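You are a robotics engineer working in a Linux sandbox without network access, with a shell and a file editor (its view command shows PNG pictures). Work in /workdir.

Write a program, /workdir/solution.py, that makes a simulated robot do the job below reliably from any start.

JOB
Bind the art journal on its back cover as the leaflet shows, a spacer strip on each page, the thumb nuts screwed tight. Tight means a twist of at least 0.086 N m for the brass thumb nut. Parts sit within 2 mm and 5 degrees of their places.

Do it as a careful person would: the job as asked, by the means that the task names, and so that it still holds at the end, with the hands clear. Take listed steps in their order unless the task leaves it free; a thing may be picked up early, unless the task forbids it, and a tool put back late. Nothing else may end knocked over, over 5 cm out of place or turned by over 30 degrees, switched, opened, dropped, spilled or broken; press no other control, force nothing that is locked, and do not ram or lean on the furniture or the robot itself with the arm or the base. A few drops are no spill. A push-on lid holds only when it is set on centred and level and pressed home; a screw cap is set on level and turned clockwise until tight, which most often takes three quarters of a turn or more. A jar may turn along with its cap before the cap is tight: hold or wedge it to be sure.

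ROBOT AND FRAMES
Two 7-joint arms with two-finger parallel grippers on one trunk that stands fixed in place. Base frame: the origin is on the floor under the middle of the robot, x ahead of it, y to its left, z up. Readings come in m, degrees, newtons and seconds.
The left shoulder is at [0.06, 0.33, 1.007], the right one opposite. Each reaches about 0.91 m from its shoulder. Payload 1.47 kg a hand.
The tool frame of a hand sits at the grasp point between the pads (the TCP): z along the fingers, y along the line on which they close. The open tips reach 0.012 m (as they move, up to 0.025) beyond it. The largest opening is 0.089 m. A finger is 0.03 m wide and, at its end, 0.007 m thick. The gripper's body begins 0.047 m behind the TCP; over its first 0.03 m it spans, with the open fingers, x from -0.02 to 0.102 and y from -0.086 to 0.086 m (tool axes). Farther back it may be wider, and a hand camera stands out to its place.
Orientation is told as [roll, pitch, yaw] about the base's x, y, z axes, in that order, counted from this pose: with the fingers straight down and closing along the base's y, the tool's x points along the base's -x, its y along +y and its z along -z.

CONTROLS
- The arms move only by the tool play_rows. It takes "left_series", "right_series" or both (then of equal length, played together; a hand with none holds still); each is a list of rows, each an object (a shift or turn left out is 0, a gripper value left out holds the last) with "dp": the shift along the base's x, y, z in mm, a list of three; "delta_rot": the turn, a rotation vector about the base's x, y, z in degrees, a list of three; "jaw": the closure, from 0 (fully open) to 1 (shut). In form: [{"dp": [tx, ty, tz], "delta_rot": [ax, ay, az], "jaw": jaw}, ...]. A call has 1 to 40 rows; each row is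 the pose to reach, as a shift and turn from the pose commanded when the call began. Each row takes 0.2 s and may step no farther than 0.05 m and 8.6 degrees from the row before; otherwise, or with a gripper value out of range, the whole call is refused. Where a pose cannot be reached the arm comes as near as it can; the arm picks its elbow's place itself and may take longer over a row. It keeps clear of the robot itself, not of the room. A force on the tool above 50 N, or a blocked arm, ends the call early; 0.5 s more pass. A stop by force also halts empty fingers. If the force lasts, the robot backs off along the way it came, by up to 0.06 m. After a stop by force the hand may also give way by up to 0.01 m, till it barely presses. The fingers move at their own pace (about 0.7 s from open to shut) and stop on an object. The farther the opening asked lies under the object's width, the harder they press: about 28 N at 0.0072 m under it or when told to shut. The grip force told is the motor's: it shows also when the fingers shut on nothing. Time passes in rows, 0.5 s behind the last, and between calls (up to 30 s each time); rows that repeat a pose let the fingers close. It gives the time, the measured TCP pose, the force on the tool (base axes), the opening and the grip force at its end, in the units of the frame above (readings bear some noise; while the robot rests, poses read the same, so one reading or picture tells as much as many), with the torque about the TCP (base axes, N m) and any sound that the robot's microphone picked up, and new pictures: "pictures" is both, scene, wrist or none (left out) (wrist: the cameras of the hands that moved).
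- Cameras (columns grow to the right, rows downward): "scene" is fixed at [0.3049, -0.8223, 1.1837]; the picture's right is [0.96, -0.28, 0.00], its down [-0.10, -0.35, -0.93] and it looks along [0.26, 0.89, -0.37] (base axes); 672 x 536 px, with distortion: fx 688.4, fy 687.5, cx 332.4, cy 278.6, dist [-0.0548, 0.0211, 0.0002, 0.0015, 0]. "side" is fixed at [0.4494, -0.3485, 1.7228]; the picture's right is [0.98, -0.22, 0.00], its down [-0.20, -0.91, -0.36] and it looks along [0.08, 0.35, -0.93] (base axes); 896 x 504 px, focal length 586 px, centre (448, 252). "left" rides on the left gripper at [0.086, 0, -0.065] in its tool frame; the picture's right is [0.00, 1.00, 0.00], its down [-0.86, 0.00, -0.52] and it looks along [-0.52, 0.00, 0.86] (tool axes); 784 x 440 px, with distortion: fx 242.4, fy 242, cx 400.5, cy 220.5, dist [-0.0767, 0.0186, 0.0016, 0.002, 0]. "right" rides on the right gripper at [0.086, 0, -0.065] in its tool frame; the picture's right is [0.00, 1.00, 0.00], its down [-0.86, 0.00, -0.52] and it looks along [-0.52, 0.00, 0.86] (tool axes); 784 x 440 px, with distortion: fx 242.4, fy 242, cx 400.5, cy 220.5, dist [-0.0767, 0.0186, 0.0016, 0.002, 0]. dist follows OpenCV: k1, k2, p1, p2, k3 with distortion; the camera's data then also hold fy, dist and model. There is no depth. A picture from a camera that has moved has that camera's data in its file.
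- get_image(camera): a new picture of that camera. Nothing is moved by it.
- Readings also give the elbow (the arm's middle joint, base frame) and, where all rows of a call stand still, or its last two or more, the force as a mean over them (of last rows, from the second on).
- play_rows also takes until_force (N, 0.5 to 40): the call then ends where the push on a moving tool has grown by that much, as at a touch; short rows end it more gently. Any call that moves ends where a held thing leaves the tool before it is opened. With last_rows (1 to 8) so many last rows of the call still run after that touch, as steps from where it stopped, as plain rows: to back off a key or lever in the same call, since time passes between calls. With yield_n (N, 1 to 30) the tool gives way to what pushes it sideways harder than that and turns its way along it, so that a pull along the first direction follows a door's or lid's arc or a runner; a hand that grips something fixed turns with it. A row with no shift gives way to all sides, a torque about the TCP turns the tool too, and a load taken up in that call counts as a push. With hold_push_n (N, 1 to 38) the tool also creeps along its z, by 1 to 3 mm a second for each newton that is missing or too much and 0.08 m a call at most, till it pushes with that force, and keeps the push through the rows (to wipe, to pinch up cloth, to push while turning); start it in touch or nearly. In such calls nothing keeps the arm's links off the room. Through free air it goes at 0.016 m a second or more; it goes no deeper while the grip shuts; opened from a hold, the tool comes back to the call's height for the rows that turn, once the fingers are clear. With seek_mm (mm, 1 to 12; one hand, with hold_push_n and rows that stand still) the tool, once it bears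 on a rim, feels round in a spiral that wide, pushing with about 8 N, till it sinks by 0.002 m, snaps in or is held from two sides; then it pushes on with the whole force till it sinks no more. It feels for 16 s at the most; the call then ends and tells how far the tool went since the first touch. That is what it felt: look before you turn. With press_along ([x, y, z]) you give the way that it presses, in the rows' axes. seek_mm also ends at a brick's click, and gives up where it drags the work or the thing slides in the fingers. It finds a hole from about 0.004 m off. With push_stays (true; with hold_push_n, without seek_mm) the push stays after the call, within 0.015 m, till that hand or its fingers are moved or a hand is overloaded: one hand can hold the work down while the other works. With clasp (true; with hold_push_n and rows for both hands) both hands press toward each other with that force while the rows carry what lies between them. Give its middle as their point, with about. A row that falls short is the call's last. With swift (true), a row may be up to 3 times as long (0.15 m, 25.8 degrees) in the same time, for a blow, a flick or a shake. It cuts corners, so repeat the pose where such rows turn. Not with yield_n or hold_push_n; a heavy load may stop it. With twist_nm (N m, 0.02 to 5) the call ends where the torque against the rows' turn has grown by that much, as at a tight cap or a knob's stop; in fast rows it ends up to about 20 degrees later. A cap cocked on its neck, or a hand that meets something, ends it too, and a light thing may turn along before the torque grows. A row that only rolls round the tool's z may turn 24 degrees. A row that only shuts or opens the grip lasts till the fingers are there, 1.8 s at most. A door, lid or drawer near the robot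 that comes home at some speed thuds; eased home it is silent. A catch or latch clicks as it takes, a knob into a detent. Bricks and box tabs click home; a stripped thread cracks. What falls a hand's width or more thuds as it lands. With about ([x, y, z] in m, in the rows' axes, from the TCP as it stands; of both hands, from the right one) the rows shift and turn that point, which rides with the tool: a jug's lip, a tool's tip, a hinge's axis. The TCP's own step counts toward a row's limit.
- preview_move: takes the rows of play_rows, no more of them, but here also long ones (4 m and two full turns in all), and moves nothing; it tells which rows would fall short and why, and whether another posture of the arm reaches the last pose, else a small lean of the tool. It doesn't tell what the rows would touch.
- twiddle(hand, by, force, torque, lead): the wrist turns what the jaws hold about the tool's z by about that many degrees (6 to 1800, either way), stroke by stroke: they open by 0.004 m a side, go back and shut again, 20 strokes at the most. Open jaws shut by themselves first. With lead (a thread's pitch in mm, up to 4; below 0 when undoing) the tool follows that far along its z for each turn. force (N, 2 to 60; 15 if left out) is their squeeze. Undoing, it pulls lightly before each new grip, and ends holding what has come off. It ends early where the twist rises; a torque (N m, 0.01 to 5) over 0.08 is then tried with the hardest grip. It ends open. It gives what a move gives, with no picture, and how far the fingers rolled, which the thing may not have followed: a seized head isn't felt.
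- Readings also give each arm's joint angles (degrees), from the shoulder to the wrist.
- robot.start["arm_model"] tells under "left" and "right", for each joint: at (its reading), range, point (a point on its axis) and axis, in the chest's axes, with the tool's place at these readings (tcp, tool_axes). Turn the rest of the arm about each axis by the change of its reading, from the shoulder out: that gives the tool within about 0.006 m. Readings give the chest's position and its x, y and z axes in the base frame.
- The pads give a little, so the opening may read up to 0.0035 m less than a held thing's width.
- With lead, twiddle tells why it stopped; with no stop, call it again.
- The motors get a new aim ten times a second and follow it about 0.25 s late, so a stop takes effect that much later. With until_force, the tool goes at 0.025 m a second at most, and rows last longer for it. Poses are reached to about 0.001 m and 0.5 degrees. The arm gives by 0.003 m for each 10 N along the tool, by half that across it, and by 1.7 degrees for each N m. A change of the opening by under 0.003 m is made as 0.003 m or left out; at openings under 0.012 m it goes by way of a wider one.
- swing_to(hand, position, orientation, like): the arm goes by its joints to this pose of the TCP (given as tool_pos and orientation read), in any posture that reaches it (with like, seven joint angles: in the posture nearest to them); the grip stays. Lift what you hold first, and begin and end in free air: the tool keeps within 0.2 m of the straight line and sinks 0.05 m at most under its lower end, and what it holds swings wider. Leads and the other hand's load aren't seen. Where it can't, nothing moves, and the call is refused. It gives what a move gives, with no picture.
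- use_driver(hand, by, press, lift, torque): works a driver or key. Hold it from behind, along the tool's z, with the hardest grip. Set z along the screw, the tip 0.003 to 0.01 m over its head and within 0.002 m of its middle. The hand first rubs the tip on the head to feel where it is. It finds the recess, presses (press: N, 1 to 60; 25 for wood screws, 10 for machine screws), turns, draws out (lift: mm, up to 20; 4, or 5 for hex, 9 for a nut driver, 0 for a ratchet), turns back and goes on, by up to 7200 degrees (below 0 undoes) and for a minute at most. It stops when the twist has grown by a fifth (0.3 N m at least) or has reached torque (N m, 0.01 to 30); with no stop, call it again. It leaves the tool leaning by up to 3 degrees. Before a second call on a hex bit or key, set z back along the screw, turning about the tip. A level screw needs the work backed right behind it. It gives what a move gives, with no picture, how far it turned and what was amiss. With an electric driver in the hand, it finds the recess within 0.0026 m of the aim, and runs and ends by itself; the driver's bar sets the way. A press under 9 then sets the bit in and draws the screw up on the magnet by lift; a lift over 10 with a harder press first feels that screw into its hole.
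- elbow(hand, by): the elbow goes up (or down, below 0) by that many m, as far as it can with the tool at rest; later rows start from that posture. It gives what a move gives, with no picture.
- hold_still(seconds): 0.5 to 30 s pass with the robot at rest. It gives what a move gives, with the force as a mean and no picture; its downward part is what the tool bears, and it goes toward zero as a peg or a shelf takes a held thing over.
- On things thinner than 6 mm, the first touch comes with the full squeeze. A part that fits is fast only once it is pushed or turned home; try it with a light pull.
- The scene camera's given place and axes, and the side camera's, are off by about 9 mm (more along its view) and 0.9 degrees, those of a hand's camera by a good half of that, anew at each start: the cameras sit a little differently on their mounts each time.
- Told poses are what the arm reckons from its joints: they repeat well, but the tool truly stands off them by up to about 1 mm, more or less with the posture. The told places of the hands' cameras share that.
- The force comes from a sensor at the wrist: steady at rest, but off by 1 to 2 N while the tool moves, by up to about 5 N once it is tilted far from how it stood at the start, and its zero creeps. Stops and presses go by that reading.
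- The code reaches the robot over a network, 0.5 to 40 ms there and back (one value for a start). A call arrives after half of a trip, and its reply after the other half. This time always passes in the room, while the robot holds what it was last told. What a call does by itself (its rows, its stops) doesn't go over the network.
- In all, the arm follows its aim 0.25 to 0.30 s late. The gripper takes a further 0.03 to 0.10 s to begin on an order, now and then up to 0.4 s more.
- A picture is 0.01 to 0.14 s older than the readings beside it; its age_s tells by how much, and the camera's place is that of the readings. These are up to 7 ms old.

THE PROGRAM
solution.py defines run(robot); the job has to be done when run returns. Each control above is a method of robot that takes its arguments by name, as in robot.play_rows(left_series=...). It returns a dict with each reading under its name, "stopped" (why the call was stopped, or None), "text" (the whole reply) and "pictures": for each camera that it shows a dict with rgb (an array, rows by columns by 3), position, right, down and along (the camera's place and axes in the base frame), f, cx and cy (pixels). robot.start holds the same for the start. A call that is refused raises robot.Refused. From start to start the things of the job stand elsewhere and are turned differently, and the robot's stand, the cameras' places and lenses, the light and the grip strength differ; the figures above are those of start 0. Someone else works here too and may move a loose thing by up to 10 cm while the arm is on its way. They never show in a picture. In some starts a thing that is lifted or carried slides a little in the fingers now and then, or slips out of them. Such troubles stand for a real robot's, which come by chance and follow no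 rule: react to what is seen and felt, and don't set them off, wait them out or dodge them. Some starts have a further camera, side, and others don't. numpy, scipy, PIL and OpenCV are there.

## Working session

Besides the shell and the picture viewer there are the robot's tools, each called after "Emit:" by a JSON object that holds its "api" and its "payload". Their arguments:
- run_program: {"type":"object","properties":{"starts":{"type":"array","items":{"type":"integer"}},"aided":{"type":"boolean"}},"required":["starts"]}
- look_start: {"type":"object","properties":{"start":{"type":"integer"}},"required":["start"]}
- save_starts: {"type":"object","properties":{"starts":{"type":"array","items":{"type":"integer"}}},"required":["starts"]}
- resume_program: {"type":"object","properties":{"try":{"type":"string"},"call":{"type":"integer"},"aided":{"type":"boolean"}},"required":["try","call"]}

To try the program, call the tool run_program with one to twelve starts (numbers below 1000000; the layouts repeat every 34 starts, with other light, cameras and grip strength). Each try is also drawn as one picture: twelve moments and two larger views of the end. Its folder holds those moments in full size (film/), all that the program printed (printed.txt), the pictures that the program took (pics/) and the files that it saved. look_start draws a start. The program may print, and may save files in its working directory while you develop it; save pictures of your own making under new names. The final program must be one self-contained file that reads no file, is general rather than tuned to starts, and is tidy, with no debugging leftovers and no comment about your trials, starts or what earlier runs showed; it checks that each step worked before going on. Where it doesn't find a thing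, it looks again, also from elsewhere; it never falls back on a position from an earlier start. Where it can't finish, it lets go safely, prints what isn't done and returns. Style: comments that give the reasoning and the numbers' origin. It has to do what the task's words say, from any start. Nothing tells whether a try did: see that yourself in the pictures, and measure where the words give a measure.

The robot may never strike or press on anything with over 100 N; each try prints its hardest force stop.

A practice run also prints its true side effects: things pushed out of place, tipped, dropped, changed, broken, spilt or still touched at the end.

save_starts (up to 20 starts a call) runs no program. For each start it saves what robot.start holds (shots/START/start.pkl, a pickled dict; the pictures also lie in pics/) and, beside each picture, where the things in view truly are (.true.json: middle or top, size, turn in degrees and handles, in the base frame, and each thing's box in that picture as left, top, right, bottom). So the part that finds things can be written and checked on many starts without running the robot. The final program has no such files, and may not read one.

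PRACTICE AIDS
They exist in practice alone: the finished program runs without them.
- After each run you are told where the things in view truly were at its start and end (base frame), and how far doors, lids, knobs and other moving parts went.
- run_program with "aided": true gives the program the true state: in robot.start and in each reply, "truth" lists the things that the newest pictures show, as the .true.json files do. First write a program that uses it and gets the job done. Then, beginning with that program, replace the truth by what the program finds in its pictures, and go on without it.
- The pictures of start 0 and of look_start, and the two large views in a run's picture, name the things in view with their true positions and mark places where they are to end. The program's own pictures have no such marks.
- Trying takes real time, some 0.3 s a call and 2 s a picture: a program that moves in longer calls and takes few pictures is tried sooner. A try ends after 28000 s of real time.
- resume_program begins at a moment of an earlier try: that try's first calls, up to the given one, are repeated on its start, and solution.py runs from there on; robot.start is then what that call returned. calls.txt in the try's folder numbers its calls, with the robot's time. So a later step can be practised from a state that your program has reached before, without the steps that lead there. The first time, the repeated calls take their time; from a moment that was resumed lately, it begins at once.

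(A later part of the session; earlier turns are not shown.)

```bash
cd /workdir; for s in 45 9 57; do echo "#### $s"; grep -E '^(==|!!|END|DONE|DROP|    ASTRAY|    LAID|    SLIDE|    book|Trace)' runs/025_start$s/log.txt | cut -c1-200; done
```

```text
#### 45
== blue page (641.9 261.2 757.6) yaw -89.9 tip (0.0 0.0) left roll 24 pitch 0 off 0 c41 facing 0 cpu 13 wall 112
    book True (748.3 25.3 757.8) yaw -90.0 tip (0.0 0.0)  TRUE (748 25) z (757 795) yaw -90.0 tilt 0
    book True (748.1 25.0 758.1) yaw -90.0 tip (0.0 0.0)  TRUE (748 25) z (757 795) yaw -90.0 tilt 0
DONE blue page 1
== spacer strip (672.5 100.5 758.0) yaw -89.8 tip (0.0 0.0) left roll 40 pitch 0 off 0 c64 facing 0 cpu 16 wall 214
DROP spacer strip -77 76
!! SETBACK dropped
    ASTRAY spacer strip (672.4 100.5 757.8) yaw -90.3 tip (-0.4 0.0) TRUE (672 101) z (757 760) yaw -90.0 tilt 0
== spacer strip (672.4 100.5 757.8) yaw -90.3 tip (-0.4 0.0) left roll 40 pitch 0 off 0 c64 facing 0 cpu 22 wall 274
    book True (748.1 25.7 759.0) yaw -89.9 tip (0.0 0.0)  TRUE (748 25) z (757 795) yaw -90.0 tilt 0
    book True (747.8 25.6 759.3) yaw -90.0 tip (0.0 0.0)  TRUE (748 25) z (757 795) yaw -90.0 tilt 0
DONE spacer strip 2
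== yellow page (726.5 -211.1 758.4) yaw -90.0 tip (0.0 0.0) right roll 36 pitch 0 off 0 c63 facing -180 cpu 25 wall 368
    book True (747.8 25.4 758.5) yaw -90.1 tip (0.0 0.0)  TRUE (748 25) z (757 795) yaw -90.0 tilt 0
    book True (747.7 25.9 758.9) yaw -90.0 tip (0.0 0.0)  TRUE (748 25) z (757 795) yaw -90.0 tilt 0
DONE yellow page 3
== spacer strip (672.5 -50.6 757.8) yaw -90.2 tip (0.0 0.0) left roll 40 pitch 0 off 0 c70 facing 0 cpu 28 wall 443
    book True (747.8 26.1 758.7) yaw -89.9 tip (0.0 0.0)  TRUE (748 25) z (757 795) yaw -90.0 tilt 0
DROP spacer strip -59 -60
!! SETBACK dropped
    ASTRAY spacer strip (689.4 -36.0 748.9) yaw -89.9 tip (-0.3 -0.0) TRUE (689 -35) z (749 752) yaw -90.0 tilt 0
== spacer strip (689.4 -36.0 748.9) yaw -89.9 tip (-0.3 -0.0) left roll 36 pitch 0 off -20 c214 facing 0 cpu 35 wall 508
    book True (747.7 26.3 759.2) yaw -89.9 tip (0.0 0.0)  TRUE (748 25) z (757 795) yaw -90.0 tilt 0
    book True (748.1 26.1 758.7) yaw -90.0 tip (0.0 0.0)  TRUE (748 25) z (757 795) yaw -90.0 tilt 0
DONE spacer strip 4
== green page (811.2 261.6 758.0) yaw -89.8 tip (0.0 0.0) None cpu 38 wall 592
    ASTRAY green page (810.5 261.6 757.8) yaw -89.8 tip (0.1 -0.1) TRUE (810 261) z (757 762) yaw -90.0 tilt 0
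== green page (810.5 261.6 757.8) yaw -89.8 tip (0.1 -0.1) left roll 4 pitch -7 off -45 c167 facing 0 cpu 44 wall 616
== green page (810.5 261.6 757.8) yaw -89.8 tip (0.1 -0.1) left roll 4 pitch -7 off -45 c172 facing 0 cpu 44 wall 617
== green page (810.5 261.6 757.8) yaw -89.8 tip (0.1 -0.1) None cpu 45 wall 617
== green page (810.5 261.6 757.8) yaw -89.8 tip (0.1 -0.1) None cpu 46 wall 618
== green page (810.5 261.6 757.8) yaw -89.8 tip (0.1 -0.1) None cpu 46 wall 618
== green page (810.5 261.6 757.8) yaw -89.8 tip (0.1 -0.1) None cpu 47 wall 619
    SLIDE (-6 -0) cpu 56 ('left', '(846.7 261.9 781.1) yaw 0.2 tip (24.0 0.0)', np.False_, 156)
!! SETBACK the green page was not gripped
    ASTRAY green page (808.7 262.9 757.4) yaw -100.3 tip (0.2 0.1) TRUE (808 262) z (757 762) yaw -100.0 tilt 0
== green page (808.7 262.9 757.4) yaw -100.3 tip (0.2 0.1) None cpu 61 wall 707
== green page (808.7 262.9 757.4) yaw -100.3 tip (0.2 0.1) left roll -4 pitch -7 off -0 c177 facing 0 cpu 62 wall 708
== green page (808.7 262.9 757.4) yaw -100.3 tip (0.2 0.1) left roll 4 pitch 7 off -0 c180 facing -180 cpu 62 wall 709
== green page (808.7 262.9 757.4) yaw -100.3 tip (0.2 0.1) None cpu 63 wall 709
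== green page (808.7 262.9 757.4) yaw -100.3 tip (0.2 0.1) None cpu 64 wall 710
== green page (808.7 262.9 757.4) yaw -100.3 tip (0.2 0.1) None cpu 64 wall 711
== green page (808.7 262.9 757.4) yaw -100.3 tip (0.2 0.1) None cpu 65 wall 711
    SLIDE (-12 2) cpu 75 ('left', '(843.5 274.6 785.7) yaw -10.3 tip (32.0 0.0)', np.False_, 169)
!! SETBACK the green page had to be pushed clear
    ASTRAY green page (804.8 261.8 757.7) yaw -95.5 tip (-0.1 0.3) TRUE (804 261) z (757 762) yaw -96.0 tilt 0
== green page (804.8 261.8 757.7) yaw -95.5 tip (-0.1 0.3) None cpu 80 wall 779
== green page (804.8 261.8 757.7) yaw -95.5 tip (-0.1 0.3) left roll 0 pitch -7 off -10 c129 facing 0 cpu 81 wall 780
== green page (804.8 261.8 757.7) yaw -95.5 tip (-0.1 0.3) left roll 0 pitch 7 off 10 c134 facing -180 cpu 82 wall 780
== green page (804.8 261.8 757.7) yaw -95.5 tip (-0.1 0.3) None cpu 83 wall 781
== green page (804.8 261.8 757.7) yaw -95.5 tip (-0.1 0.3) None cpu 83 wall 782
== green page (804.8 261.8 757.7) yaw -95.5 tip (-0.1 0.3) None cpu 84 wall 782
== green page (804.8 261.8 757.7) yaw -95.5 tip (-0.1 0.3) None cpu 84 wall 783
DROP green page -24 238
!! SETBACK dropped
    ASTRAY green page (724.8 262.9 763.2) yaw -96.3 tip (-0.0 0.3) TRUE (725 263) z (762 768) yaw -96.0 tilt 0
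== green page (724.8 262.9 763.2) yaw -96.3 tip (-0.0 0.3) left roll 24 pitch 0 off 0 c78 facing 0 cpu 91 wall 846
    book True (747.6 25.6 758.8) yaw -90.0 tip (0.0 0.0)  TRUE (748 25) z (757 795) yaw -90.0 tilt 0
    book True (748.1 26.0 758.3) yaw -90.0 tip (0.0 0.0)  TRUE (748 25) z (757 795) yaw -90.0 tilt 0
DONE green page 5
== spacer strip (628.2 100.6 758.2) yaw -89.8 tip (0.0 0.0) left roll 40 pitch 0 off 0 c64 facing 0 cpu 94 wall 916
DROP spacer strip -81 54
!! SETBACK dropped
    ASTRAY spacer strip (667.9 78.8 755.5) yaw -89.8 tip (6.4 0.0) TRUE (668 78) z (749 763) yaw -90.0 tilt 5
== spacer strip (667.9 78.8 755.5) yaw -89.8 tip (6.4 0.0) left roll -4 pitch 0 off -0 c11 facing 0 cpu 101 wall 962
== spacer strip (667.9 78.8 755.5) yaw -89.8 tip (6.4 0.0) left roll -4 pitch 0 off -0 c11 facing 0 cpu 101 wall 962
== spacer strip (667.9 78.8 755.5) yaw -89.8 tip (6.4 0.0) left roll 8 pitch 0 off -0 c17 facing -180 cpu 102 wall 963
== spacer strip (667.9 78.8 755.5) yaw -89.8 tip (6.4 0.0) left roll 8 pitch 0 off -0 c17 facing -180 cpu 103 wall 964
== spacer strip (667.9 78.8 755.5) yaw -89.8 tip (6.4 0.0) left roll -4 pitch 0 off -0 c11 facing 0 cpu 104 wall 965
== spacer strip (667.9 78.8 755.5) yaw -89.8 tip (6.4 0.0) left roll -4 pitch 0 off -0 c11 facing 0 cpu 105 wall 966
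    LAID (628.2 100.6 758.2) yaw -89.8 tip (0.0 0.0) False
== spacer strip (628.2 100.6 758.2) yaw -89.8 tip (0.0 0.0) left roll 40 pitch 0 off 0 c64 facing 0 cpu 105 wall 1014
    book True (747.9 25.9 758.8) yaw -90.1 tip (0.0 0.0)  TRUE (748 25) z (757 795) yaw -90.0 tilt 0
    book True (748.6 25.2 759.2) yaw -90.4 tip (0.0 0.0)  TRUE (748 25) z (757 795) yaw -90.0 tilt 0
DONE spacer strip 6
== pink page (726.6 261.5 758.2) yaw -89.9 tip (0.0 0.0) left roll 24 pitch 0 off 0 c40 facing 0 cpu 108 wall 1120
DROP pink page -16 44
!! SETBACK dropped
    ASTRAY pink page (732.4 69.6 777.2) yaw -90.3 tip (6.1 6.0) TRUE (732 70) z (767 790) yaw -90.0 tilt 8
== pink page (732.4 69.6 777.2) yaw -90.3 tip (6.1 6.0) left roll 0 pitch 0 off -45 c23 facing 0 cpu 116 wall 1183
== pink page (732.4 69.6 777.2) yaw -90.3 tip (6.1 6.0) left roll 0 pitch 0 off 45 c28 facing -180 cpu 116 wall 1184
== pink page (732.4 69.6 777.2) yaw -90.3 tip (6.1 6.0) right roll 20 pitch 4 off -45 c131 facing -180 cpu 117 wall 1185
== pink page (732.4 69.6 777.2) yaw -90.3 tip (6.1 6.0) None cpu 118 wall 1185
== pink page (732.4 69.6 777.2) yaw -90.3 tip (6.1 6.0) left roll 0 pitch 0 off -45 c23 facing 0 cpu 119 wall 1186
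== pink page (732.4 69.6 777.2) yaw -90.3 tip (6.1 6.0) left roll 0 pitch 0 off 45 c28 facing -180 cpu 120 wall 1187
    LAID (641.9 261.2 757.6) yaw -89.9 tip (0.0 0.0) False
== pink page (641.9 261.2 757.6) yaw -89.9 tip (0.0 0.0) left roll 24 pitch 0 off 0 c42 facing 0 cpu 121 wall 1263
    book True (748.0 24.9 758.7) yaw -90.1 tip (0.0 0.0)  TRUE (748 25) z (757 795) yaw -90.0 tilt 0
    book True (747.9 25.0 759.0) yaw -89.8 tip (0.0 0.0)  TRUE (748 25) z (757 795) yaw -90.0 tilt 0
DONE pink page 7
== spacer strip (628.4 -50.5 758.5) yaw -90.1 tip (0.0 0.0) left roll 40 pitch 0 off 0 c64 facing 0 cpu 124 wall 1359
DROP spacer strip 17 0
!! SETBACK dropped
    ASTRAY spacer strip (767.5 24.3 779.4) yaw -90.1 tip (-0.6 0.0) TRUE (767 25) z (778 781) yaw -90.0 tilt 0
!! SETBACK the left arm was stopped: it fell short
!! SETBACK the left arm was stopped: it fell short
!! SETBACK the left arm was stopped: it fell short
!! SETBACK the left arm was stopped: it fell short
!! SETBACK the left arm was stopped: it fell short
!! SETBACK the left arm was stopped: it fell short
!! SETBACK the left arm was stopped: it fell short
!! SETBACK the left arm was stopped: it fell short
!! SETBACK the left arm was stopped: it fell short
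!! SETBACK the left arm was stopped: it fell short
!! SETBACK the left arm was stopped: it fell short
!! SETBACK the left arm was stopped: it fell short
!! SETBACK the left arm was stopped: it fell short
!! SETBACK the left arm was stopped: it fell short
!! SETBACK the left arm was stopped: it fell short
END cpu 129 wall 1458
#### 9
== blue page (592.6 159.9 758.3) yaw -90.2 tip (0.0 0.0) right roll 4 pitch 0 off 0 c15 facing -180 cpu 12 wall 130
    book True (697.9 -75.2 758.9) yaw -89.8 tip (0.0 0.0)  TRUE (698 -75) z (757 795) yaw -90.0 tilt 0
    book True (698.0 -75.3 759.1) yaw -89.7 tip (0.0 0.0)  TRUE (698 -75) z (757 795) yaw -90.0 tilt 0
DONE blue page 1
== spacer strip (621.2 -151.1 758.4) yaw -89.9 tip (0.0 0.0) right roll 0 pitch 0 off 0 c0 facing -180 cpu 15 wall 233
DROP spacer strip 8 -13
!! SETBACK dropped
    ASTRAY spacer strip (706.0 -88.0 764.0) yaw -89.6 tip (-0.1 0.0) TRUE (706 -87) z (762 765) yaw -90.0 tilt 0
== spacer strip (706.0 -88.0 764.0) yaw -89.6 tip (-0.1 0.0) right roll 0 pitch 0 off -0 c65 facing -180 cpu 22 wall 298
== spacer strip (706.0 -88.0 764.0) yaw -89.6 tip (-0.1 0.0) right roll 0 pitch 0 off -0 c65 facing -180 cpu 23 wall 299
!! SETBACK the spacer strip was not gripped
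    ASTRAY spacer strip (706.3 -87.9 764.0) yaw -89.5 tip (-0.1 -0.0) TRUE (706 -87) z (762 765) yaw -90.0 tilt 0
== spacer strip (706.3 -87.9 764.0) yaw -89.5 tip (-0.1 -0.0) right roll 0 pitch 0 off -0 c67 facing 0 cpu 31 wall 363
== spacer strip (706.3 -87.9 764.0) yaw -89.5 tip (-0.1 -0.0) right roll 0 pitch 0 off -0 c67 facing 0 cpu 32 wall 365
    SLIDE (1 -80) cpu 48 ('right', '(686.9 -15.6 790.0) yaw 0.5 tip (0.0 0.0)', np.True_, 53)
!! SETBACK the spacer strip had to be pushed clear
    ASTRAY spacer strip (705.8 -94.6 764.1) yaw -89.4 tip (-0.1 -0.0) TRUE (706 -94) z (762 765) yaw -89.0 tilt 0
== spacer strip (705.8 -94.6 764.1) yaw -89.4 tip (-0.1 -0.0) right roll 0 pitch 0 off 10 c61 facing -180 cpu 55 wall 462
== spacer strip (705.8 -94.6 764.1) yaw -89.4 tip (-0.1 -0.0) right roll 0 pitch 0 off 10 c61 facing -180 cpu 56 wall 463
!! SETBACK the spacer strip was not gripped
    ASTRAY spacer strip (705.1 -94.8 764.0) yaw -89.5 tip (-0.3 0.0) TRUE (705 -94) z (762 765) yaw -90.0 tilt 0
== spacer strip (705.1 -94.8 764.0) yaw -89.5 tip (-0.3 0.0) right roll 0 pitch 0 off -10 c70 facing 0 cpu 63 wall 516
== spacer strip (705.1 -94.8 764.0) yaw -89.5 tip (-0.3 0.0) right roll 0 pitch 0 off -10 c70 facing 0 cpu 64 wall 517
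!! SETBACK the spacer strip was not gripped
    ASTRAY spacer strip (705.4 -94.6 764.0) yaw -89.4 tip (-0.1 -0.0) TRUE (706 -94) z (762 765) yaw -90.0 tilt 0
== spacer strip (705.4 -94.6 764.0) yaw -89.4 tip (-0.1 -0.0) right roll 0 pitch 0 off 30 c77 facing -180 cpu 72 wall 566
== spacer strip (705.4 -94.6 764.0) yaw -89.4 tip (-0.1 -0.0) right roll 0 pitch 0 off 30 c77 facing -180 cpu 73 wall 567
    SLIDE (-0 12) cpu 88 ('right', '(709.8 -174.6 787.7) yaw 90.6 tip (0.0 0.0)', np.False_, 59)
!! SETBACK the spacer strip had to be pushed clear
    ASTRAY spacer strip (705.4 -82.7 764.5) yaw -89.6 tip (0.4 -0.0) TRUE (706 -83) z (762 765) yaw -90.0 tilt 0
== spacer strip (705.4 -82.7 764.5) yaw -89.6 tip (0.4 -0.0) right roll 0 pitch 0 off -0 c45 facing -180 cpu 95 wall 647
== spacer strip (705.4 -82.7 764.5) yaw -89.6 tip (0.4 -0.0) right roll 0 pitch 0 off -0 c45 facing -180 cpu 96 wall 648
!! SETBACK the spacer strip was not gripped
    ASTRAY spacer strip (705.7 -82.9 764.5) yaw -89.6 tip (0.3 0.0) TRUE (706 -83) z (762 765) yaw -90.0 tilt 0
== spacer strip (705.7 -82.9 764.5) yaw -89.6 tip (0.3 0.0) right roll 0 pitch 0 off -0 c51 facing 0 cpu 102 wall 704
== spacer strip (705.7 -82.9 764.5) yaw -89.6 tip (0.3 0.0) right roll 0 pitch 0 off -0 c51 facing 0 cpu 103 wall 705
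!! SETBACK the spacer strip was not gripped
    ASTRAY spacer strip (705.3 -82.8 764.6) yaw -89.6 tip (0.4 0.0) TRUE (705 -83) z (762 765) yaw -90.0 tilt 0
== spacer strip (705.3 -82.8 764.6) yaw -89.6 tip (0.4 0.0) right roll 0 pitch 0 off 20 c55 facing -180 cpu 109 wall 754
== spacer strip (705.3 -82.8 764.6) yaw -89.6 tip (0.4 0.0) right roll 0 pitch 0 off 20 c55 facing -180 cpu 110 wall 755
!! SETBACK the spacer strip was not gripped
    ASTRAY spacer strip (705.0 -82.8 764.7) yaw -89.6 tip (0.4 0.0) TRUE (705 -83) z (762 765) yaw -90.0 tilt 0
== spacer strip (705.0 -82.8 764.7) yaw -89.6 tip (0.4 0.0) right roll 0 pitch 0 off -20 c59 facing 0 cpu 117 wall 805
== spacer strip (705.0 -82.8 764.7) yaw -89.6 tip (0.4 0.0) right roll 0 pitch 0 off -20 c59 facing 0 cpu 119 wall 807
    SLIDE (-12 -0) cpu 135 ('right', '(725.0 -82.7 790.0) yaw 90.4 tip (0.0 0.0)', np.True_, 52)
!! SETBACK the spacer strip had to be pushed clear
    ASTRAY spacer strip (701.9 -82.8 764.5) yaw -90.6 tip (0.1 -0.0) TRUE (702 -82) z (762 765) yaw -91.0 tilt 0
== spacer strip (701.9 -82.8 764.5) yaw -90.6 tip (0.1 -0.0) right roll 0 pitch 0 off -0 c46 facing -180 cpu 143 wall 901
== spacer strip (701.9 -82.8 764.5) yaw -90.6 tip (0.1 -0.0) right roll 0 pitch 0 off -0 c46 facing -180 cpu 144 wall 902
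!! SETBACK the spacer strip was not gripped
    ASTRAY spacer strip (702.4 -82.7 764.6) yaw -90.6 tip (0.3 0.0) TRUE (703 -82) z (762 765) yaw -91.0 tilt 0
== spacer strip (702.4 -82.7 764.6) yaw -90.6 tip (0.3 0.0) right roll 0 pitch 0 off -0 c50 facing 0 cpu 151 wall 955
== spacer strip (702.4 -82.7 764.6) yaw -90.6 tip (0.3 0.0) right roll 0 pitch 0 off -0 c50 facing 0 cpu 152 wall 956
!! SETBACK the spacer strip was not gripped
    ASTRAY spacer strip (703.9 -83.1 764.4) yaw -90.4 tip (-0.3 0.0) TRUE (704 -82) z (762 765) yaw -91.0 tilt 0
== spacer strip (703.9 -83.1 764.4) yaw -90.4 tip (-0.3 0.0) right roll 0 pitch 0 off 20 c57 facing -180 cpu 160 wall 1006
== spacer strip (703.9 -83.1 764.4) yaw -90.4 tip (-0.3 0.0) right roll 0 pitch 0 off 20 c57 facing -180 cpu 161 wall 1007
!! SETBACK the spacer strip was not gripped
    ASTRAY spacer strip (703.9 -83.1 764.4) yaw -90.7 tip (-0.2 -0.0) TRUE (704 -82) z (762 765) yaw -91.0 tilt 0
== spacer strip (703.9 -83.1 764.4) yaw -90.7 tip (-0.2 -0.0) right roll 0 pitch 0 off -20 c62 facing 0 cpu 168 wall 1054
== spacer strip (703.9 -83.1 764.4) yaw -90.7 tip (-0.2 -0.0) right roll 0 pitch 0 off -20 c62 facing 0 cpu 169 wall 1055
    SLIDE (-0 -40) cpu 183 ('right', '(686.0 -10.4 790.0) yaw -0.7 tip (0.0 0.0)', np.True_, 56)
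!! SETBACK the spacer strip had to be pushed clear
    ASTRAY spacer strip (703.5 -94.3 764.3) yaw -89.4 tip (0.2 0.0) TRUE (704 -94) z (762 765) yaw -90.0 tilt 0
< truncated lines 178-194 >
...llow page (727.2 -360.7 761.3) yaw -89.5 tip (0.0 0.0) right roll 4 pitch 0 off 0 c11 facing -180 cpu 18 wall 312
DROP yellow page -16 -198
!! SETBACK dropped
    ASTRAY yellow page (732.8 -320.0 760.6) yaw -88.0 tip (7.0 0.3) TRUE (732 -320) z (749 769) yaw -88.0 tilt 7
== yellow page (732.8 -320.0 760.6) yaw -88.0 tip (7.0 0.3) right roll 0 pitch 0 off -45 c23 facing -180 cpu 26 wall 371
== yellow page (732.8 -320.0 760.6) yaw -88.0 tip (7.0 0.3) right roll 8 pitch 0 off -0 c29 facing 0 cpu 27 wall 372
== yellow page (732.8 -320.0 760.6) yaw -88.0 tip (7.0 0.3) right roll 0 pitch 0 off -0 c12 facing -180 cpu 28 wall 373
== yellow page (732.8 -320.0 760.6) yaw -88.0 tip (7.0 0.3) right roll 0 pitch 0 off -0 c17 facing 0 cpu 29 wall 374
    LAID (642.4 111.2 757.8) yaw -89.9 tip (0.0 0.0) False
== yellow page (642.4 111.2 757.8) yaw -89.9 tip (0.0 0.0) right roll 8 pitch 0 off 0 c16 facing -180 cpu 30 wall 443
    book True (749.0 -124.5 761.2) yaw -89.4 tip (0.0 0.0)  TRUE (748 -125) z (757 795) yaw -90.0 tilt 0
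    book True (748.5 -124.2 761.1) yaw -89.4 tip (0.0 0.0)  TRUE (748 -125) z (757 795) yaw -90.0 tilt 0
DONE yellow page 3
== spacer strip (672.4 -48.4 757.9) yaw -89.9 tip (0.0 0.0) right roll 20 pitch 0 off -10 c39 facing -180 cpu 33 wall 506
DROP spacer strip -42 51
!! SETBACK dropped
    ASTRAY spacer strip (704.8 -73.5 752.5) yaw -89.9 tip (0.1 -0.0) TRUE (704 -74) z (749 752) yaw -90.0 tilt 0
== spacer strip (704.8 -73.5 752.5) yaw -89.9 tip (0.1 -0.0) right roll 0 pitch 0 off 45 c59 facing -180 cpu 40 wall 553
== spacer strip (704.8 -73.5 752.5) yaw -89.9 tip (0.1 -0.0) right roll 0 pitch 0 off 45 c59 facing -180 cpu 41 wall 555
== spacer strip (704.8 -73.5 752.5) yaw -89.9 tip (0.1 -0.0) right roll 0 pitch 0 off 45 c59 facing -180 cpu 42 wall 556
== spacer strip (704.8 -73.5 752.5) yaw -89.9 tip (0.1 -0.0) right roll 0 pitch 0 off 45 c59 facing -180 cpu 43 wall 559
    LAID (671.8 -201.5 759.8) yaw -89.7 tip (0.0 0.0) False
== spacer strip (671.8 -201.5 759.8) yaw -89.7 tip (0.0 0.0) right roll 20 pitch 0 off -10 c39 facing -180 cpu 44 wall 611
    book True (748.3 -124.6 760.8) yaw -89.4 tip (0.0 0.0)  TRUE (748 -125) z (757 795) yaw -90.0 tilt 0
    book True (748.9 -124.0 761.1) yaw -89.5 tip (0.0 0.0)  TRUE (748 -125) z (757 795) yaw -90.0 tilt 0
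DONE spacer strip 4
== green page (809.5 111.6 757.4) yaw -89.9 tip (0.0 0.0) None cpu 46 wall 719
    ASTRAY green page (809.6 111.7 756.8) yaw -89.8 tip (-0.1 0.5) TRUE (810 111) z (757 762) yaw -90.0 tilt 0
== green page (809.6 111.7 756.8) yaw -89.8 tip (-0.1 0.5) None cpu 52 wall 749
    SLIDE (-6 -0) cpu 60 ('left', '(841.8 117.8 785.2) yaw 0.2 tip (32.0 0.0)', np.False_, 278)
!! SETBACK the green page had to be pushed clear
    ASTRAY green page (803.1 110.6 757.5) yaw -87.8 tip (-0.3 0.7) TRUE (803 110) z (757 762) yaw -88.0 tilt 0
== green page (803.1 110.6 757.5) yaw -87.8 tip (-0.3 0.7) None cpu 65 wall 817
== green page (803.1 110.6 757.5) yaw -87.8 tip (-0.3 0.7) left roll 36 pitch -4 off -45 c147 facing 0 cpu 67 wall 819
== green page (803.1 110.6 757.5) yaw -87.8 tip (-0.3 0.7) left roll 16 pitch -7 off -45 c230 facing 0 cpu 67 wall 820
== green page (803.1 110.6 757.5) yaw -87.8 tip (-0.3 0.7) None cpu 68 wall 821
== green page (803.1 110.6 757.5) yaw -87.8 tip (-0.3 0.7) None cpu 69 wall 822
== green page (803.1 110.6 757.5) yaw -87.8 tip (-0.3 0.7) None cpu 70 wall 823
== green page (803.1 110.6 757.5) yaw -87.8 tip (-0.3 0.7) None cpu 70 wall 824
DROP green page 53 234
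!! SETBACK dropped
    ASTRAY green page (799.7 115.1 757.3) yaw -86.7 tip (-0.1 0.7) TRUE (800 115) z (757 762) yaw -87.0 tilt 0
== green page (799.7 115.1 757.3) yaw -86.7 tip (-0.1 0.7) None cpu 76 wall 889
== green page (799.7 115.1 757.3) yaw -86.7 tip (-0.1 0.7) left roll 32 pitch -4 off -10 c125 facing 0 cpu 78 wall 891
== green page (799.7 115.1 757.3) yaw -86.7 tip (-0.1 0.7) left roll 32 pitch -4 off -10 c130 facing 0 cpu 79 wall 893
== green page (799.7 115.1 757.3) yaw -86.7 tip (-0.1 0.7) None cpu 80 wall 896
== green page (799.7 115.1 757.3) yaw -86.7 tip (-0.1 0.7) None cpu 80 wall 897
== green page (799.7 115.1 757.3) yaw -86.7 tip (-0.1 0.7) None cpu 81 wall 898
== green page (799.7 115.1 757.3) yaw -86.7 tip (-0.1 0.7) None cpu 82 wall 899
    LAID (642.4 111.2 757.8) yaw -89.9 tip (0.0 0.0) False
== green page (642.4 111.2 757.8) yaw -89.9 tip (0.0 0.0) right roll 8 pitch 0 off 0 c22 facing -180 cpu 82 wall 960
    book True (748.8 -123.7 761.2) yaw -89.4 tip (0.0 0.0)  TRUE (748 -125) z (757 795) yaw -90.0 tilt 0
    book True (749.0 -124.2 761.2) yaw -89.7 tip (0.0 0.0)  TRUE (748 -125) z (757 795) yaw -90.0 tilt 0
DONE green page 5
== spacer strip (627.9 -202.1 760.4) yaw -89.6 tip (0.0 0.0) right roll 20 pitch 0 off -10 c39 facing -180 cpu 85 wall 1051
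!! SETBACK the right arm was stopped: stopped in row 7 (right hand): the held thing left the tool; the commanded pose is now the measured one
    ASTRAY spacer strip (707.4 -159.2 752.4) yaw -89.4 tip (0.0 0.0) TRUE (706 -159) z (749 752) yaw -90.0 tilt 0
== spacer strip (707.4 -159.2 752.4) yaw -89.4 tip (0.0 0.0) None cpu 91 wall 1097
    SLIDE (1 -60) cpu 101 ('right', '(700.3 -86.7 776.4) yaw 0.6 tip (0.0 0.0)', np.True_, 85)
!! SETBACK the spacer strip had to be pushed clear
    ASTRAY spacer strip (708.3 -222.0 751.9) yaw -89.0 tip (-0.2 0.0) TRUE (707 -222) z (749 752) yaw -89.0 tilt 0
== spacer strip (708.3 -222.0 751.9) yaw -89.0 tip (-0.2 0.0) right roll 24 pitch 0 off 0 c88 facing -180 cpu 107 wall 1195
    book True (749.1 -124.2 761.8) yaw -89.7 tip (0.0 0.0)  TRUE (748 -125) z (757 795) yaw -90.0 tilt 0
DROP spacer strip -19 -60
!! SETBACK dropped
    ASTRAY spacer strip (728.6 -185.3 778.1) yaw -87.1 tip (-24.9 0.0) TRUE (728 -186) z (749 800) yaw -88.0 tilt 23
== spacer strip (728.6 -185.3 778.1) yaw -87.1 tip (-24.9 0.0) right roll 0 pitch 0 off -30 c15 facing -180 cpu 114 wall 1303
== spacer strip (728.6 -185.3 778.1) yaw -87.1 tip (-24.9 0.0) right roll 0 pitch 0 off -30 c15 facing -180 cpu 115 wall 1304
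== spacer strip (728.6 -185.3 778.1) yaw -87.1 tip (-24.9 0.0) right roll 0 pitch 0 off -30 c15 facing -180 cpu 115 wall 1305
== spacer strip (728.6 -185.3 778.1) yaw -87.1 tip (-24.9 0.0) right roll 0 pitch 0 off -30 c15 facing -180 cpu 116 wall 1306
== spacer strip (728.6 -185.3 778.1) yaw -87.1 tip (-24.9 0.0) right roll 0 pitch 0 off -30 c15 facing -180 cpu 117 wall 1306
== spacer strip (728.6 -185.3 778.1) yaw -87.1 tip (-24.9 0.0) right roll 0 pitch 0 off -30 c15 facing -180 cpu 118 wall 1307
    LAID (627.9 -202.1 760.4) yaw -89.6 tip (0.0 0.0) False
== spacer strip (627.9 -202.1 760.4) yaw -89.6 tip (0.0 0.0) right roll 20 pitch 0 off -10 c39 facing -180 cpu 118 wall 1394
    book True (748.9 -124.1 761.1) yaw -89.6 tip (0.0 0.0)  TRUE (748 -125) z (757 795) yaw -90.0 tilt 0
    book True (748.3 -125.2 761.3) yaw -89.4 tip (0.0 0.0)  TRUE (748 -125) z (757 795) yaw -90.0 tilt 0
DONE spacer strip 6
== pink page (726.0 111.5 757.7) yaw -89.9 tip (0.0 0.0) right roll 40 pitch 0 off -10 c73 facing -180 cpu 121 wall 1529
DROP pink page -14 24
!! SETBACK dropped
    ASTRAY pink page (735.5 -98.8 780.8) yaw -89.5 tip (0.1 1.4) TRUE (735 -99) z (776 782) yaw -90.0 tilt 0
== pink page (735.5 -98.8 780.8) yaw -89.5 tip (0.1 1.4) right roll 28 pitch 0 off 45 c75 facing -180 cpu 127 wall 1599
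== pink page (735.5 -98.8 780.8) yaw -89.5 tip (0.1 1.4) left roll 32 pitch 0 off -45 c99 facing 0 cpu 127 wall 1600
== pink page (735.5 -98.8 780.8) yaw -89.5 tip (0.1 1.4) left roll 32 pitch 0 off -45 c92 facing 0 cpu 128 wall 1600
== pink page (735.5 -98.8 780.8) yaw -89.5 tip (0.1 1.4) None cpu 129 wall 1601
== pink page (735.5 -98.8 780.8) yaw -89.5 tip (0.1 1.4) right roll 28 pitch 0 off 45 c75 facing -180 cpu 129 wall 1602
== pink page (735.5 -98.8 780.8) yaw -89.5 tip (0.1 1.4) right roll 28 pitch 0 off 45 c81 facing -180 cpu 130 wall 1602
!! SETBACK the right arm was stopped: stopped in row 3 (right hand): the held thing left the tool; the commanded pose is now the measured one
    ASTRAY pink page (735.5 -93.9 780.6) yaw -93.2 tip (0.2 1.0) TRUE (735 -94) z (776 782) yaw -94.0 tilt 0
== pink page (735.5 -93.9 780.6) yaw -93.2 tip (0.2 1.0) right roll 16 pitch 0 off 45 c63 facing -180 cpu 136 wall 1674
== pink page (735.5 -93.9 780.6) yaw -93.2 tip (0.2 1.0) left roll 28 pitch -4 off -45 c124 facing 0 cpu 137 wall 1675
== pink page (735.5 -93.9 780.6) yaw -93.2 tip (0.2 1.0) left roll 40 pitch 0 off -45 c92 facing 0 cpu 138 wall 1676
== pink page (735.5 -93.9 780.6) yaw -93.2 tip (0.2 1.0) None cpu 138 wall 1676
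== pink page (735.5 -93.9 780.6) yaw -93.2 tip (0.2 1.0) right roll 16 pitch 0 off 45 c58 facing -180 cpu 139 wall 1677
== pink page (735.5 -93.9 780.6) yaw -93.2 tip (0.2 1.0) right roll 16 pitch 0 off 45 c63 facing -180 cpu 140 wall 1678
    LAID (642.4 111.2 757.8) yaw -89.9 tip (0.0 0.0) False
== pink page (642.4 111.2 757.8) yaw -89.9 tip (0.0 0.0) right roll 8 pitch 0 off 0 c16 facing -180 cpu 140 wall 1755
    book True (748.2 -124.8 760.8) yaw -89.3 tip (0.0 0.0)  TRUE (748 -125) z (757 795) yaw -90.0 tilt 0
    book True (748.3 -124.8 760.9) yaw -89.2 tip (0.0 0.0)  TRUE (748 -125) z (757 795) yaw -90.0 tilt 0
DONE pink page 7
== spacer strip (628.3 -48.1 757.5) yaw -90.2 tip (0.0 0.0) right roll 20 pitch 0 off -10 c39 facing -180 cpu 143 wall 1843
DROP spacer strip 21 1
!! SETBACK dropped
    ASTRAY spacer strip (789.9 -123.7 752.4) yaw -89.4 tip (0.1 -0.0) TRUE (789 -124) z (749 752) yaw -90.0 tilt 180
== spacer strip (789.9 -123.7 752.4) yaw -89.4 tip (0.1 -0.0) None cpu 148 wall 1913
    SLIDE (1 -80) cpu 154 ('right', '(795.4 -51.2 781.8) yaw 0.6 tip (24.0 0.0)', np.False_, 261)
!! SETBACK the spacer strip had to be pushed clear
    ASTRAY spacer strip (792.9 -132.5 752.9) yaw -89.0 tip (-0.1 -0.0) TRUE (792 -133) z (749 752) yaw -89.0 tilt 180
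== spacer strip (792.9 -132.5 752.9) yaw -89.0 tip (-0.1 -0.0) None cpu 160 wall 1999
    SLIDE (1 -40) cpu 167 ('right', '(795.4 -60.0 780.4) yaw 1.0 tip (24.0 0.0)', np.True_, 300)
!! SETBACK the spacer strip had to be pushed clear
    ASTRAY spacer strip (794.2 -176.0 752.1) yaw -88.4 tip (0.1 0.0) TRUE (793 -176) z (749 752) yaw -89.0 tilt 180
== spacer strip (794.2 -176.0 752.1) yaw -88.4 tip (0.1 0.0) right roll 0 pitch 7 off -45 c204 facing -180 cpu 174 wall 2115
== spacer strip (794.2 -176.0 752.1) yaw -88.4 tip (0.1 0.0) right roll 0 pitch 7 off -45 c204 facing -180 cpu 174 wall 2116
== spacer strip (794.2 -176.0 752.1) yaw -88.4 tip (0.1 0.0) right roll 0 pitch 7 off -45 c204 facing -180 cpu 175 wall 2117
== spacer strip (794.2 -176.0 752.1) yaw -88.4 tip (0.1 0.0) right roll 0 pitch 7 off -45 c204 facing -180 cpu 176 wall 2118
== spacer strip (794.2 -176.0 752.1) yaw -88.4 tip (0.1 0.0) right roll 0 pitch 7 off -45 c204 facing -180 cpu 177 wall 2119
== spacer strip (794.2 -176.0 752.1) yaw -88.4 tip (0.1 0.0) right roll 0 pitch 7 off -45 c204 facing -180 cpu 178 wall 2119
    SLIDE (-2 80) cpu 185 ('right', '(798.7 -248.4 781.8) yaw 1.6 tip (24.0 0.0)', np.False_, 393)
!! SETBACK the spacer strip was not gripped
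    ASTRAY spacer strip (800.3 -175.0 752.2) yaw -87.4 tip (0.2 0.0) TRUE (800 -175) z (749 752) yaw -88.0 tilt 180
== spacer strip (800.3 -175.0 752.2) yaw -87.4 tip (0.2 0.0) None cpu 191 wall 2229
== spacer strip (800.3 -175.0 752.2) yaw -87.4 tip (0.2 0.0) right roll -4 pitch -7 off 45 c220 facing 0 cpu 192 wall 2230
== spacer strip (800.3 -175.0 752.2) yaw -87.4 tip (0.2 0.0) right roll -4 pitch -7 off 45 c220 facing 0 cpu 193 wall 2231
== spacer strip (800.3 -175.0 752.2) yaw -87.4 tip (0.2 0.0) right roll -4 pitch -7 off 45 c220 facing 0 cpu 193 wall 2232
== spacer strip (800.3 -175.0 752.2) yaw -87.4 tip (0.2 0.0) right roll -4 pitch -7 off 45 c220 facing 0 cpu 194 wall 2233
== spacer strip (800.3 -175.0 752.2) yaw -87.4 tip (0.2 0.0) right roll -4 pitch -7 off 45 c220 facing 0 cpu 195 wall 2233
== spacer strip (800.3 -175.0 752.2) yaw -87.4 tip (0.2 0.0) right roll -4 pitch -7 off 45 c220 facing 0 cpu 196 wall 2234
    SLIDE (-4 80) cpu 204 ('right', '(807.0 -247.3 780.6) yaw 2.6 tip (32.0 0.0)', np.True_, 402)
!! SETBACK the spacer strip was not gripped
    ASTRAY spacer strip (804.5 -174.8 752.1) yaw -84.2 tip (0.1 0.0) TRUE (804 -175) z (749 752) yaw -85.0 tilt 180
== spacer strip (804.5 -174.8 752.1) yaw -84.2 tip (0.1 0.0) None cpu 209 wall 2334
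    SLIDE (-8 80) cpu 216 ('right', '(812.7 -246.8 780.6) yaw 5.8 tip (32.0 0.0)', np.True_, 399)
!! SETBACK the spacer strip had to be pushed clear
    ASTRAY spacer strip (796.8 -92.1 753.0) yaw -84.2 tip (-0.0 -0.0) TRUE (796 -92) z (749 752) yaw -85.0 tilt 180
== spacer strip (796.8 -92.1 753.0) yaw -84.2 tip (-0.0 -0.0) None cpu 221 wall 2465
    SLIDE (-8 80) cpu 228 ('right', '(806.3 -164.1 783.0) yaw 5.8 tip (32.0 0.0)', np.False_, 307)
!! SETBACK the spacer strip had to be pushed clear
    ASTRAY spacer strip (796.0 -91.9 749.5) yaw -84.4 tip (-1.0 -0.0) TRUE (796 -92) z (749 752) yaw -85.0 tilt 180
== spacer strip (796.0 -91.9 749.5) yaw -84.4 tip (-1.0 -0.0) None cpu 233 wall 2564
    SLIDE (6 -60) cpu 237 ('right', '(791.4 -19.5 780.4) yaw 5.6 tip (24.0 0.0)', np.True_, 433)
!! SETBACK the spacer strip had to be pushed clear
    ASTRAY spacer strip (806.3 -154.1 752.3) yaw -81.4 tip (0.1 0.0) TRUE (806 -155) z (749 752) yaw -82.0 tilt 180
== spacer strip (806.3 -154.1 752.3) yaw -81.4 tip (0.1 0.0) None cpu 242 wall 2687
== spacer strip (806.3 -154.1 752.3) yaw -81.4 tip (0.1 0.0) None cpu 242 wall 2687
    SLIDE (-12 79) cpu 249 ('right', '(816.9 -225.8 780.6) yaw 8.6 tip (32.0 0.0)', np.True_, 404)
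!! SETBACK the spacer strip had to be pushed clear
    ASTRAY spacer strip (796.0 -72.4 752.8) yaw -82.6 tip (-0.2 -0.0) TRUE (795 -73) z (749 752) yaw -83.0 tilt 180
== spacer strip (796.0 -72.4 752.8) yaw -82.6 tip (-0.2 -0.0) left roll 44 pitch -4 off -45 c243 facing 0 cpu 256 wall 2825
== spacer strip (796.0 -72.4 752.8) yaw -82.6 tip (-0.2 -0.0) left roll 44 pitch -4 off -45 c243 facing 0 cpu 257 wall 2826
== spacer strip (796.0 -72.4 752.8) yaw -82.6 tip (-0.2 -0.0) left roll 44 pitch -4 off -45 c243 facing 0 cpu 258 wall 2827
== spacer strip (796.0 -72.4 752.8) yaw -82.6 tip (-0.2 -0.0) left roll 44 pitch -4 off -45 c243 facing 0 cpu 259 wall 2828
== spacer strip (796.0 -72.4 752.8) yaw -82.6 tip (-0.2 -0.0) left roll 44 pitch -4 off -45 c243 facing 0 cpu 260 wall 2829
== spacer strip (796.0 -72.4 752.8) yaw -82.6 tip (-0.2 -0.0) left roll 44 pitch -4 off -45 c243 facing 0 cpu 261 wall 2830
!! SETBACK the fingers met something beside the spacer strip
    ASTRAY spacer strip (794.8 -72.3 749.2) yaw -82.7 tip (-0.6 -0.0) TRUE (795 -73) z (749 752) yaw -83.0 tilt 180
== spacer strip (794.8 -72.3 749.2) yaw -82.7 tip (-0.6 -0.0) None cpu 267 wall 2905
    SLIDE (8 -60) cpu 271 ('right', '(790.5 0.2 780.4) yaw 7.3 tip (24.0 0.0)', np.True_, 450)
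!! SETBACK the spacer strip had to be pushed clear
END cpu 271 wall 3003
```

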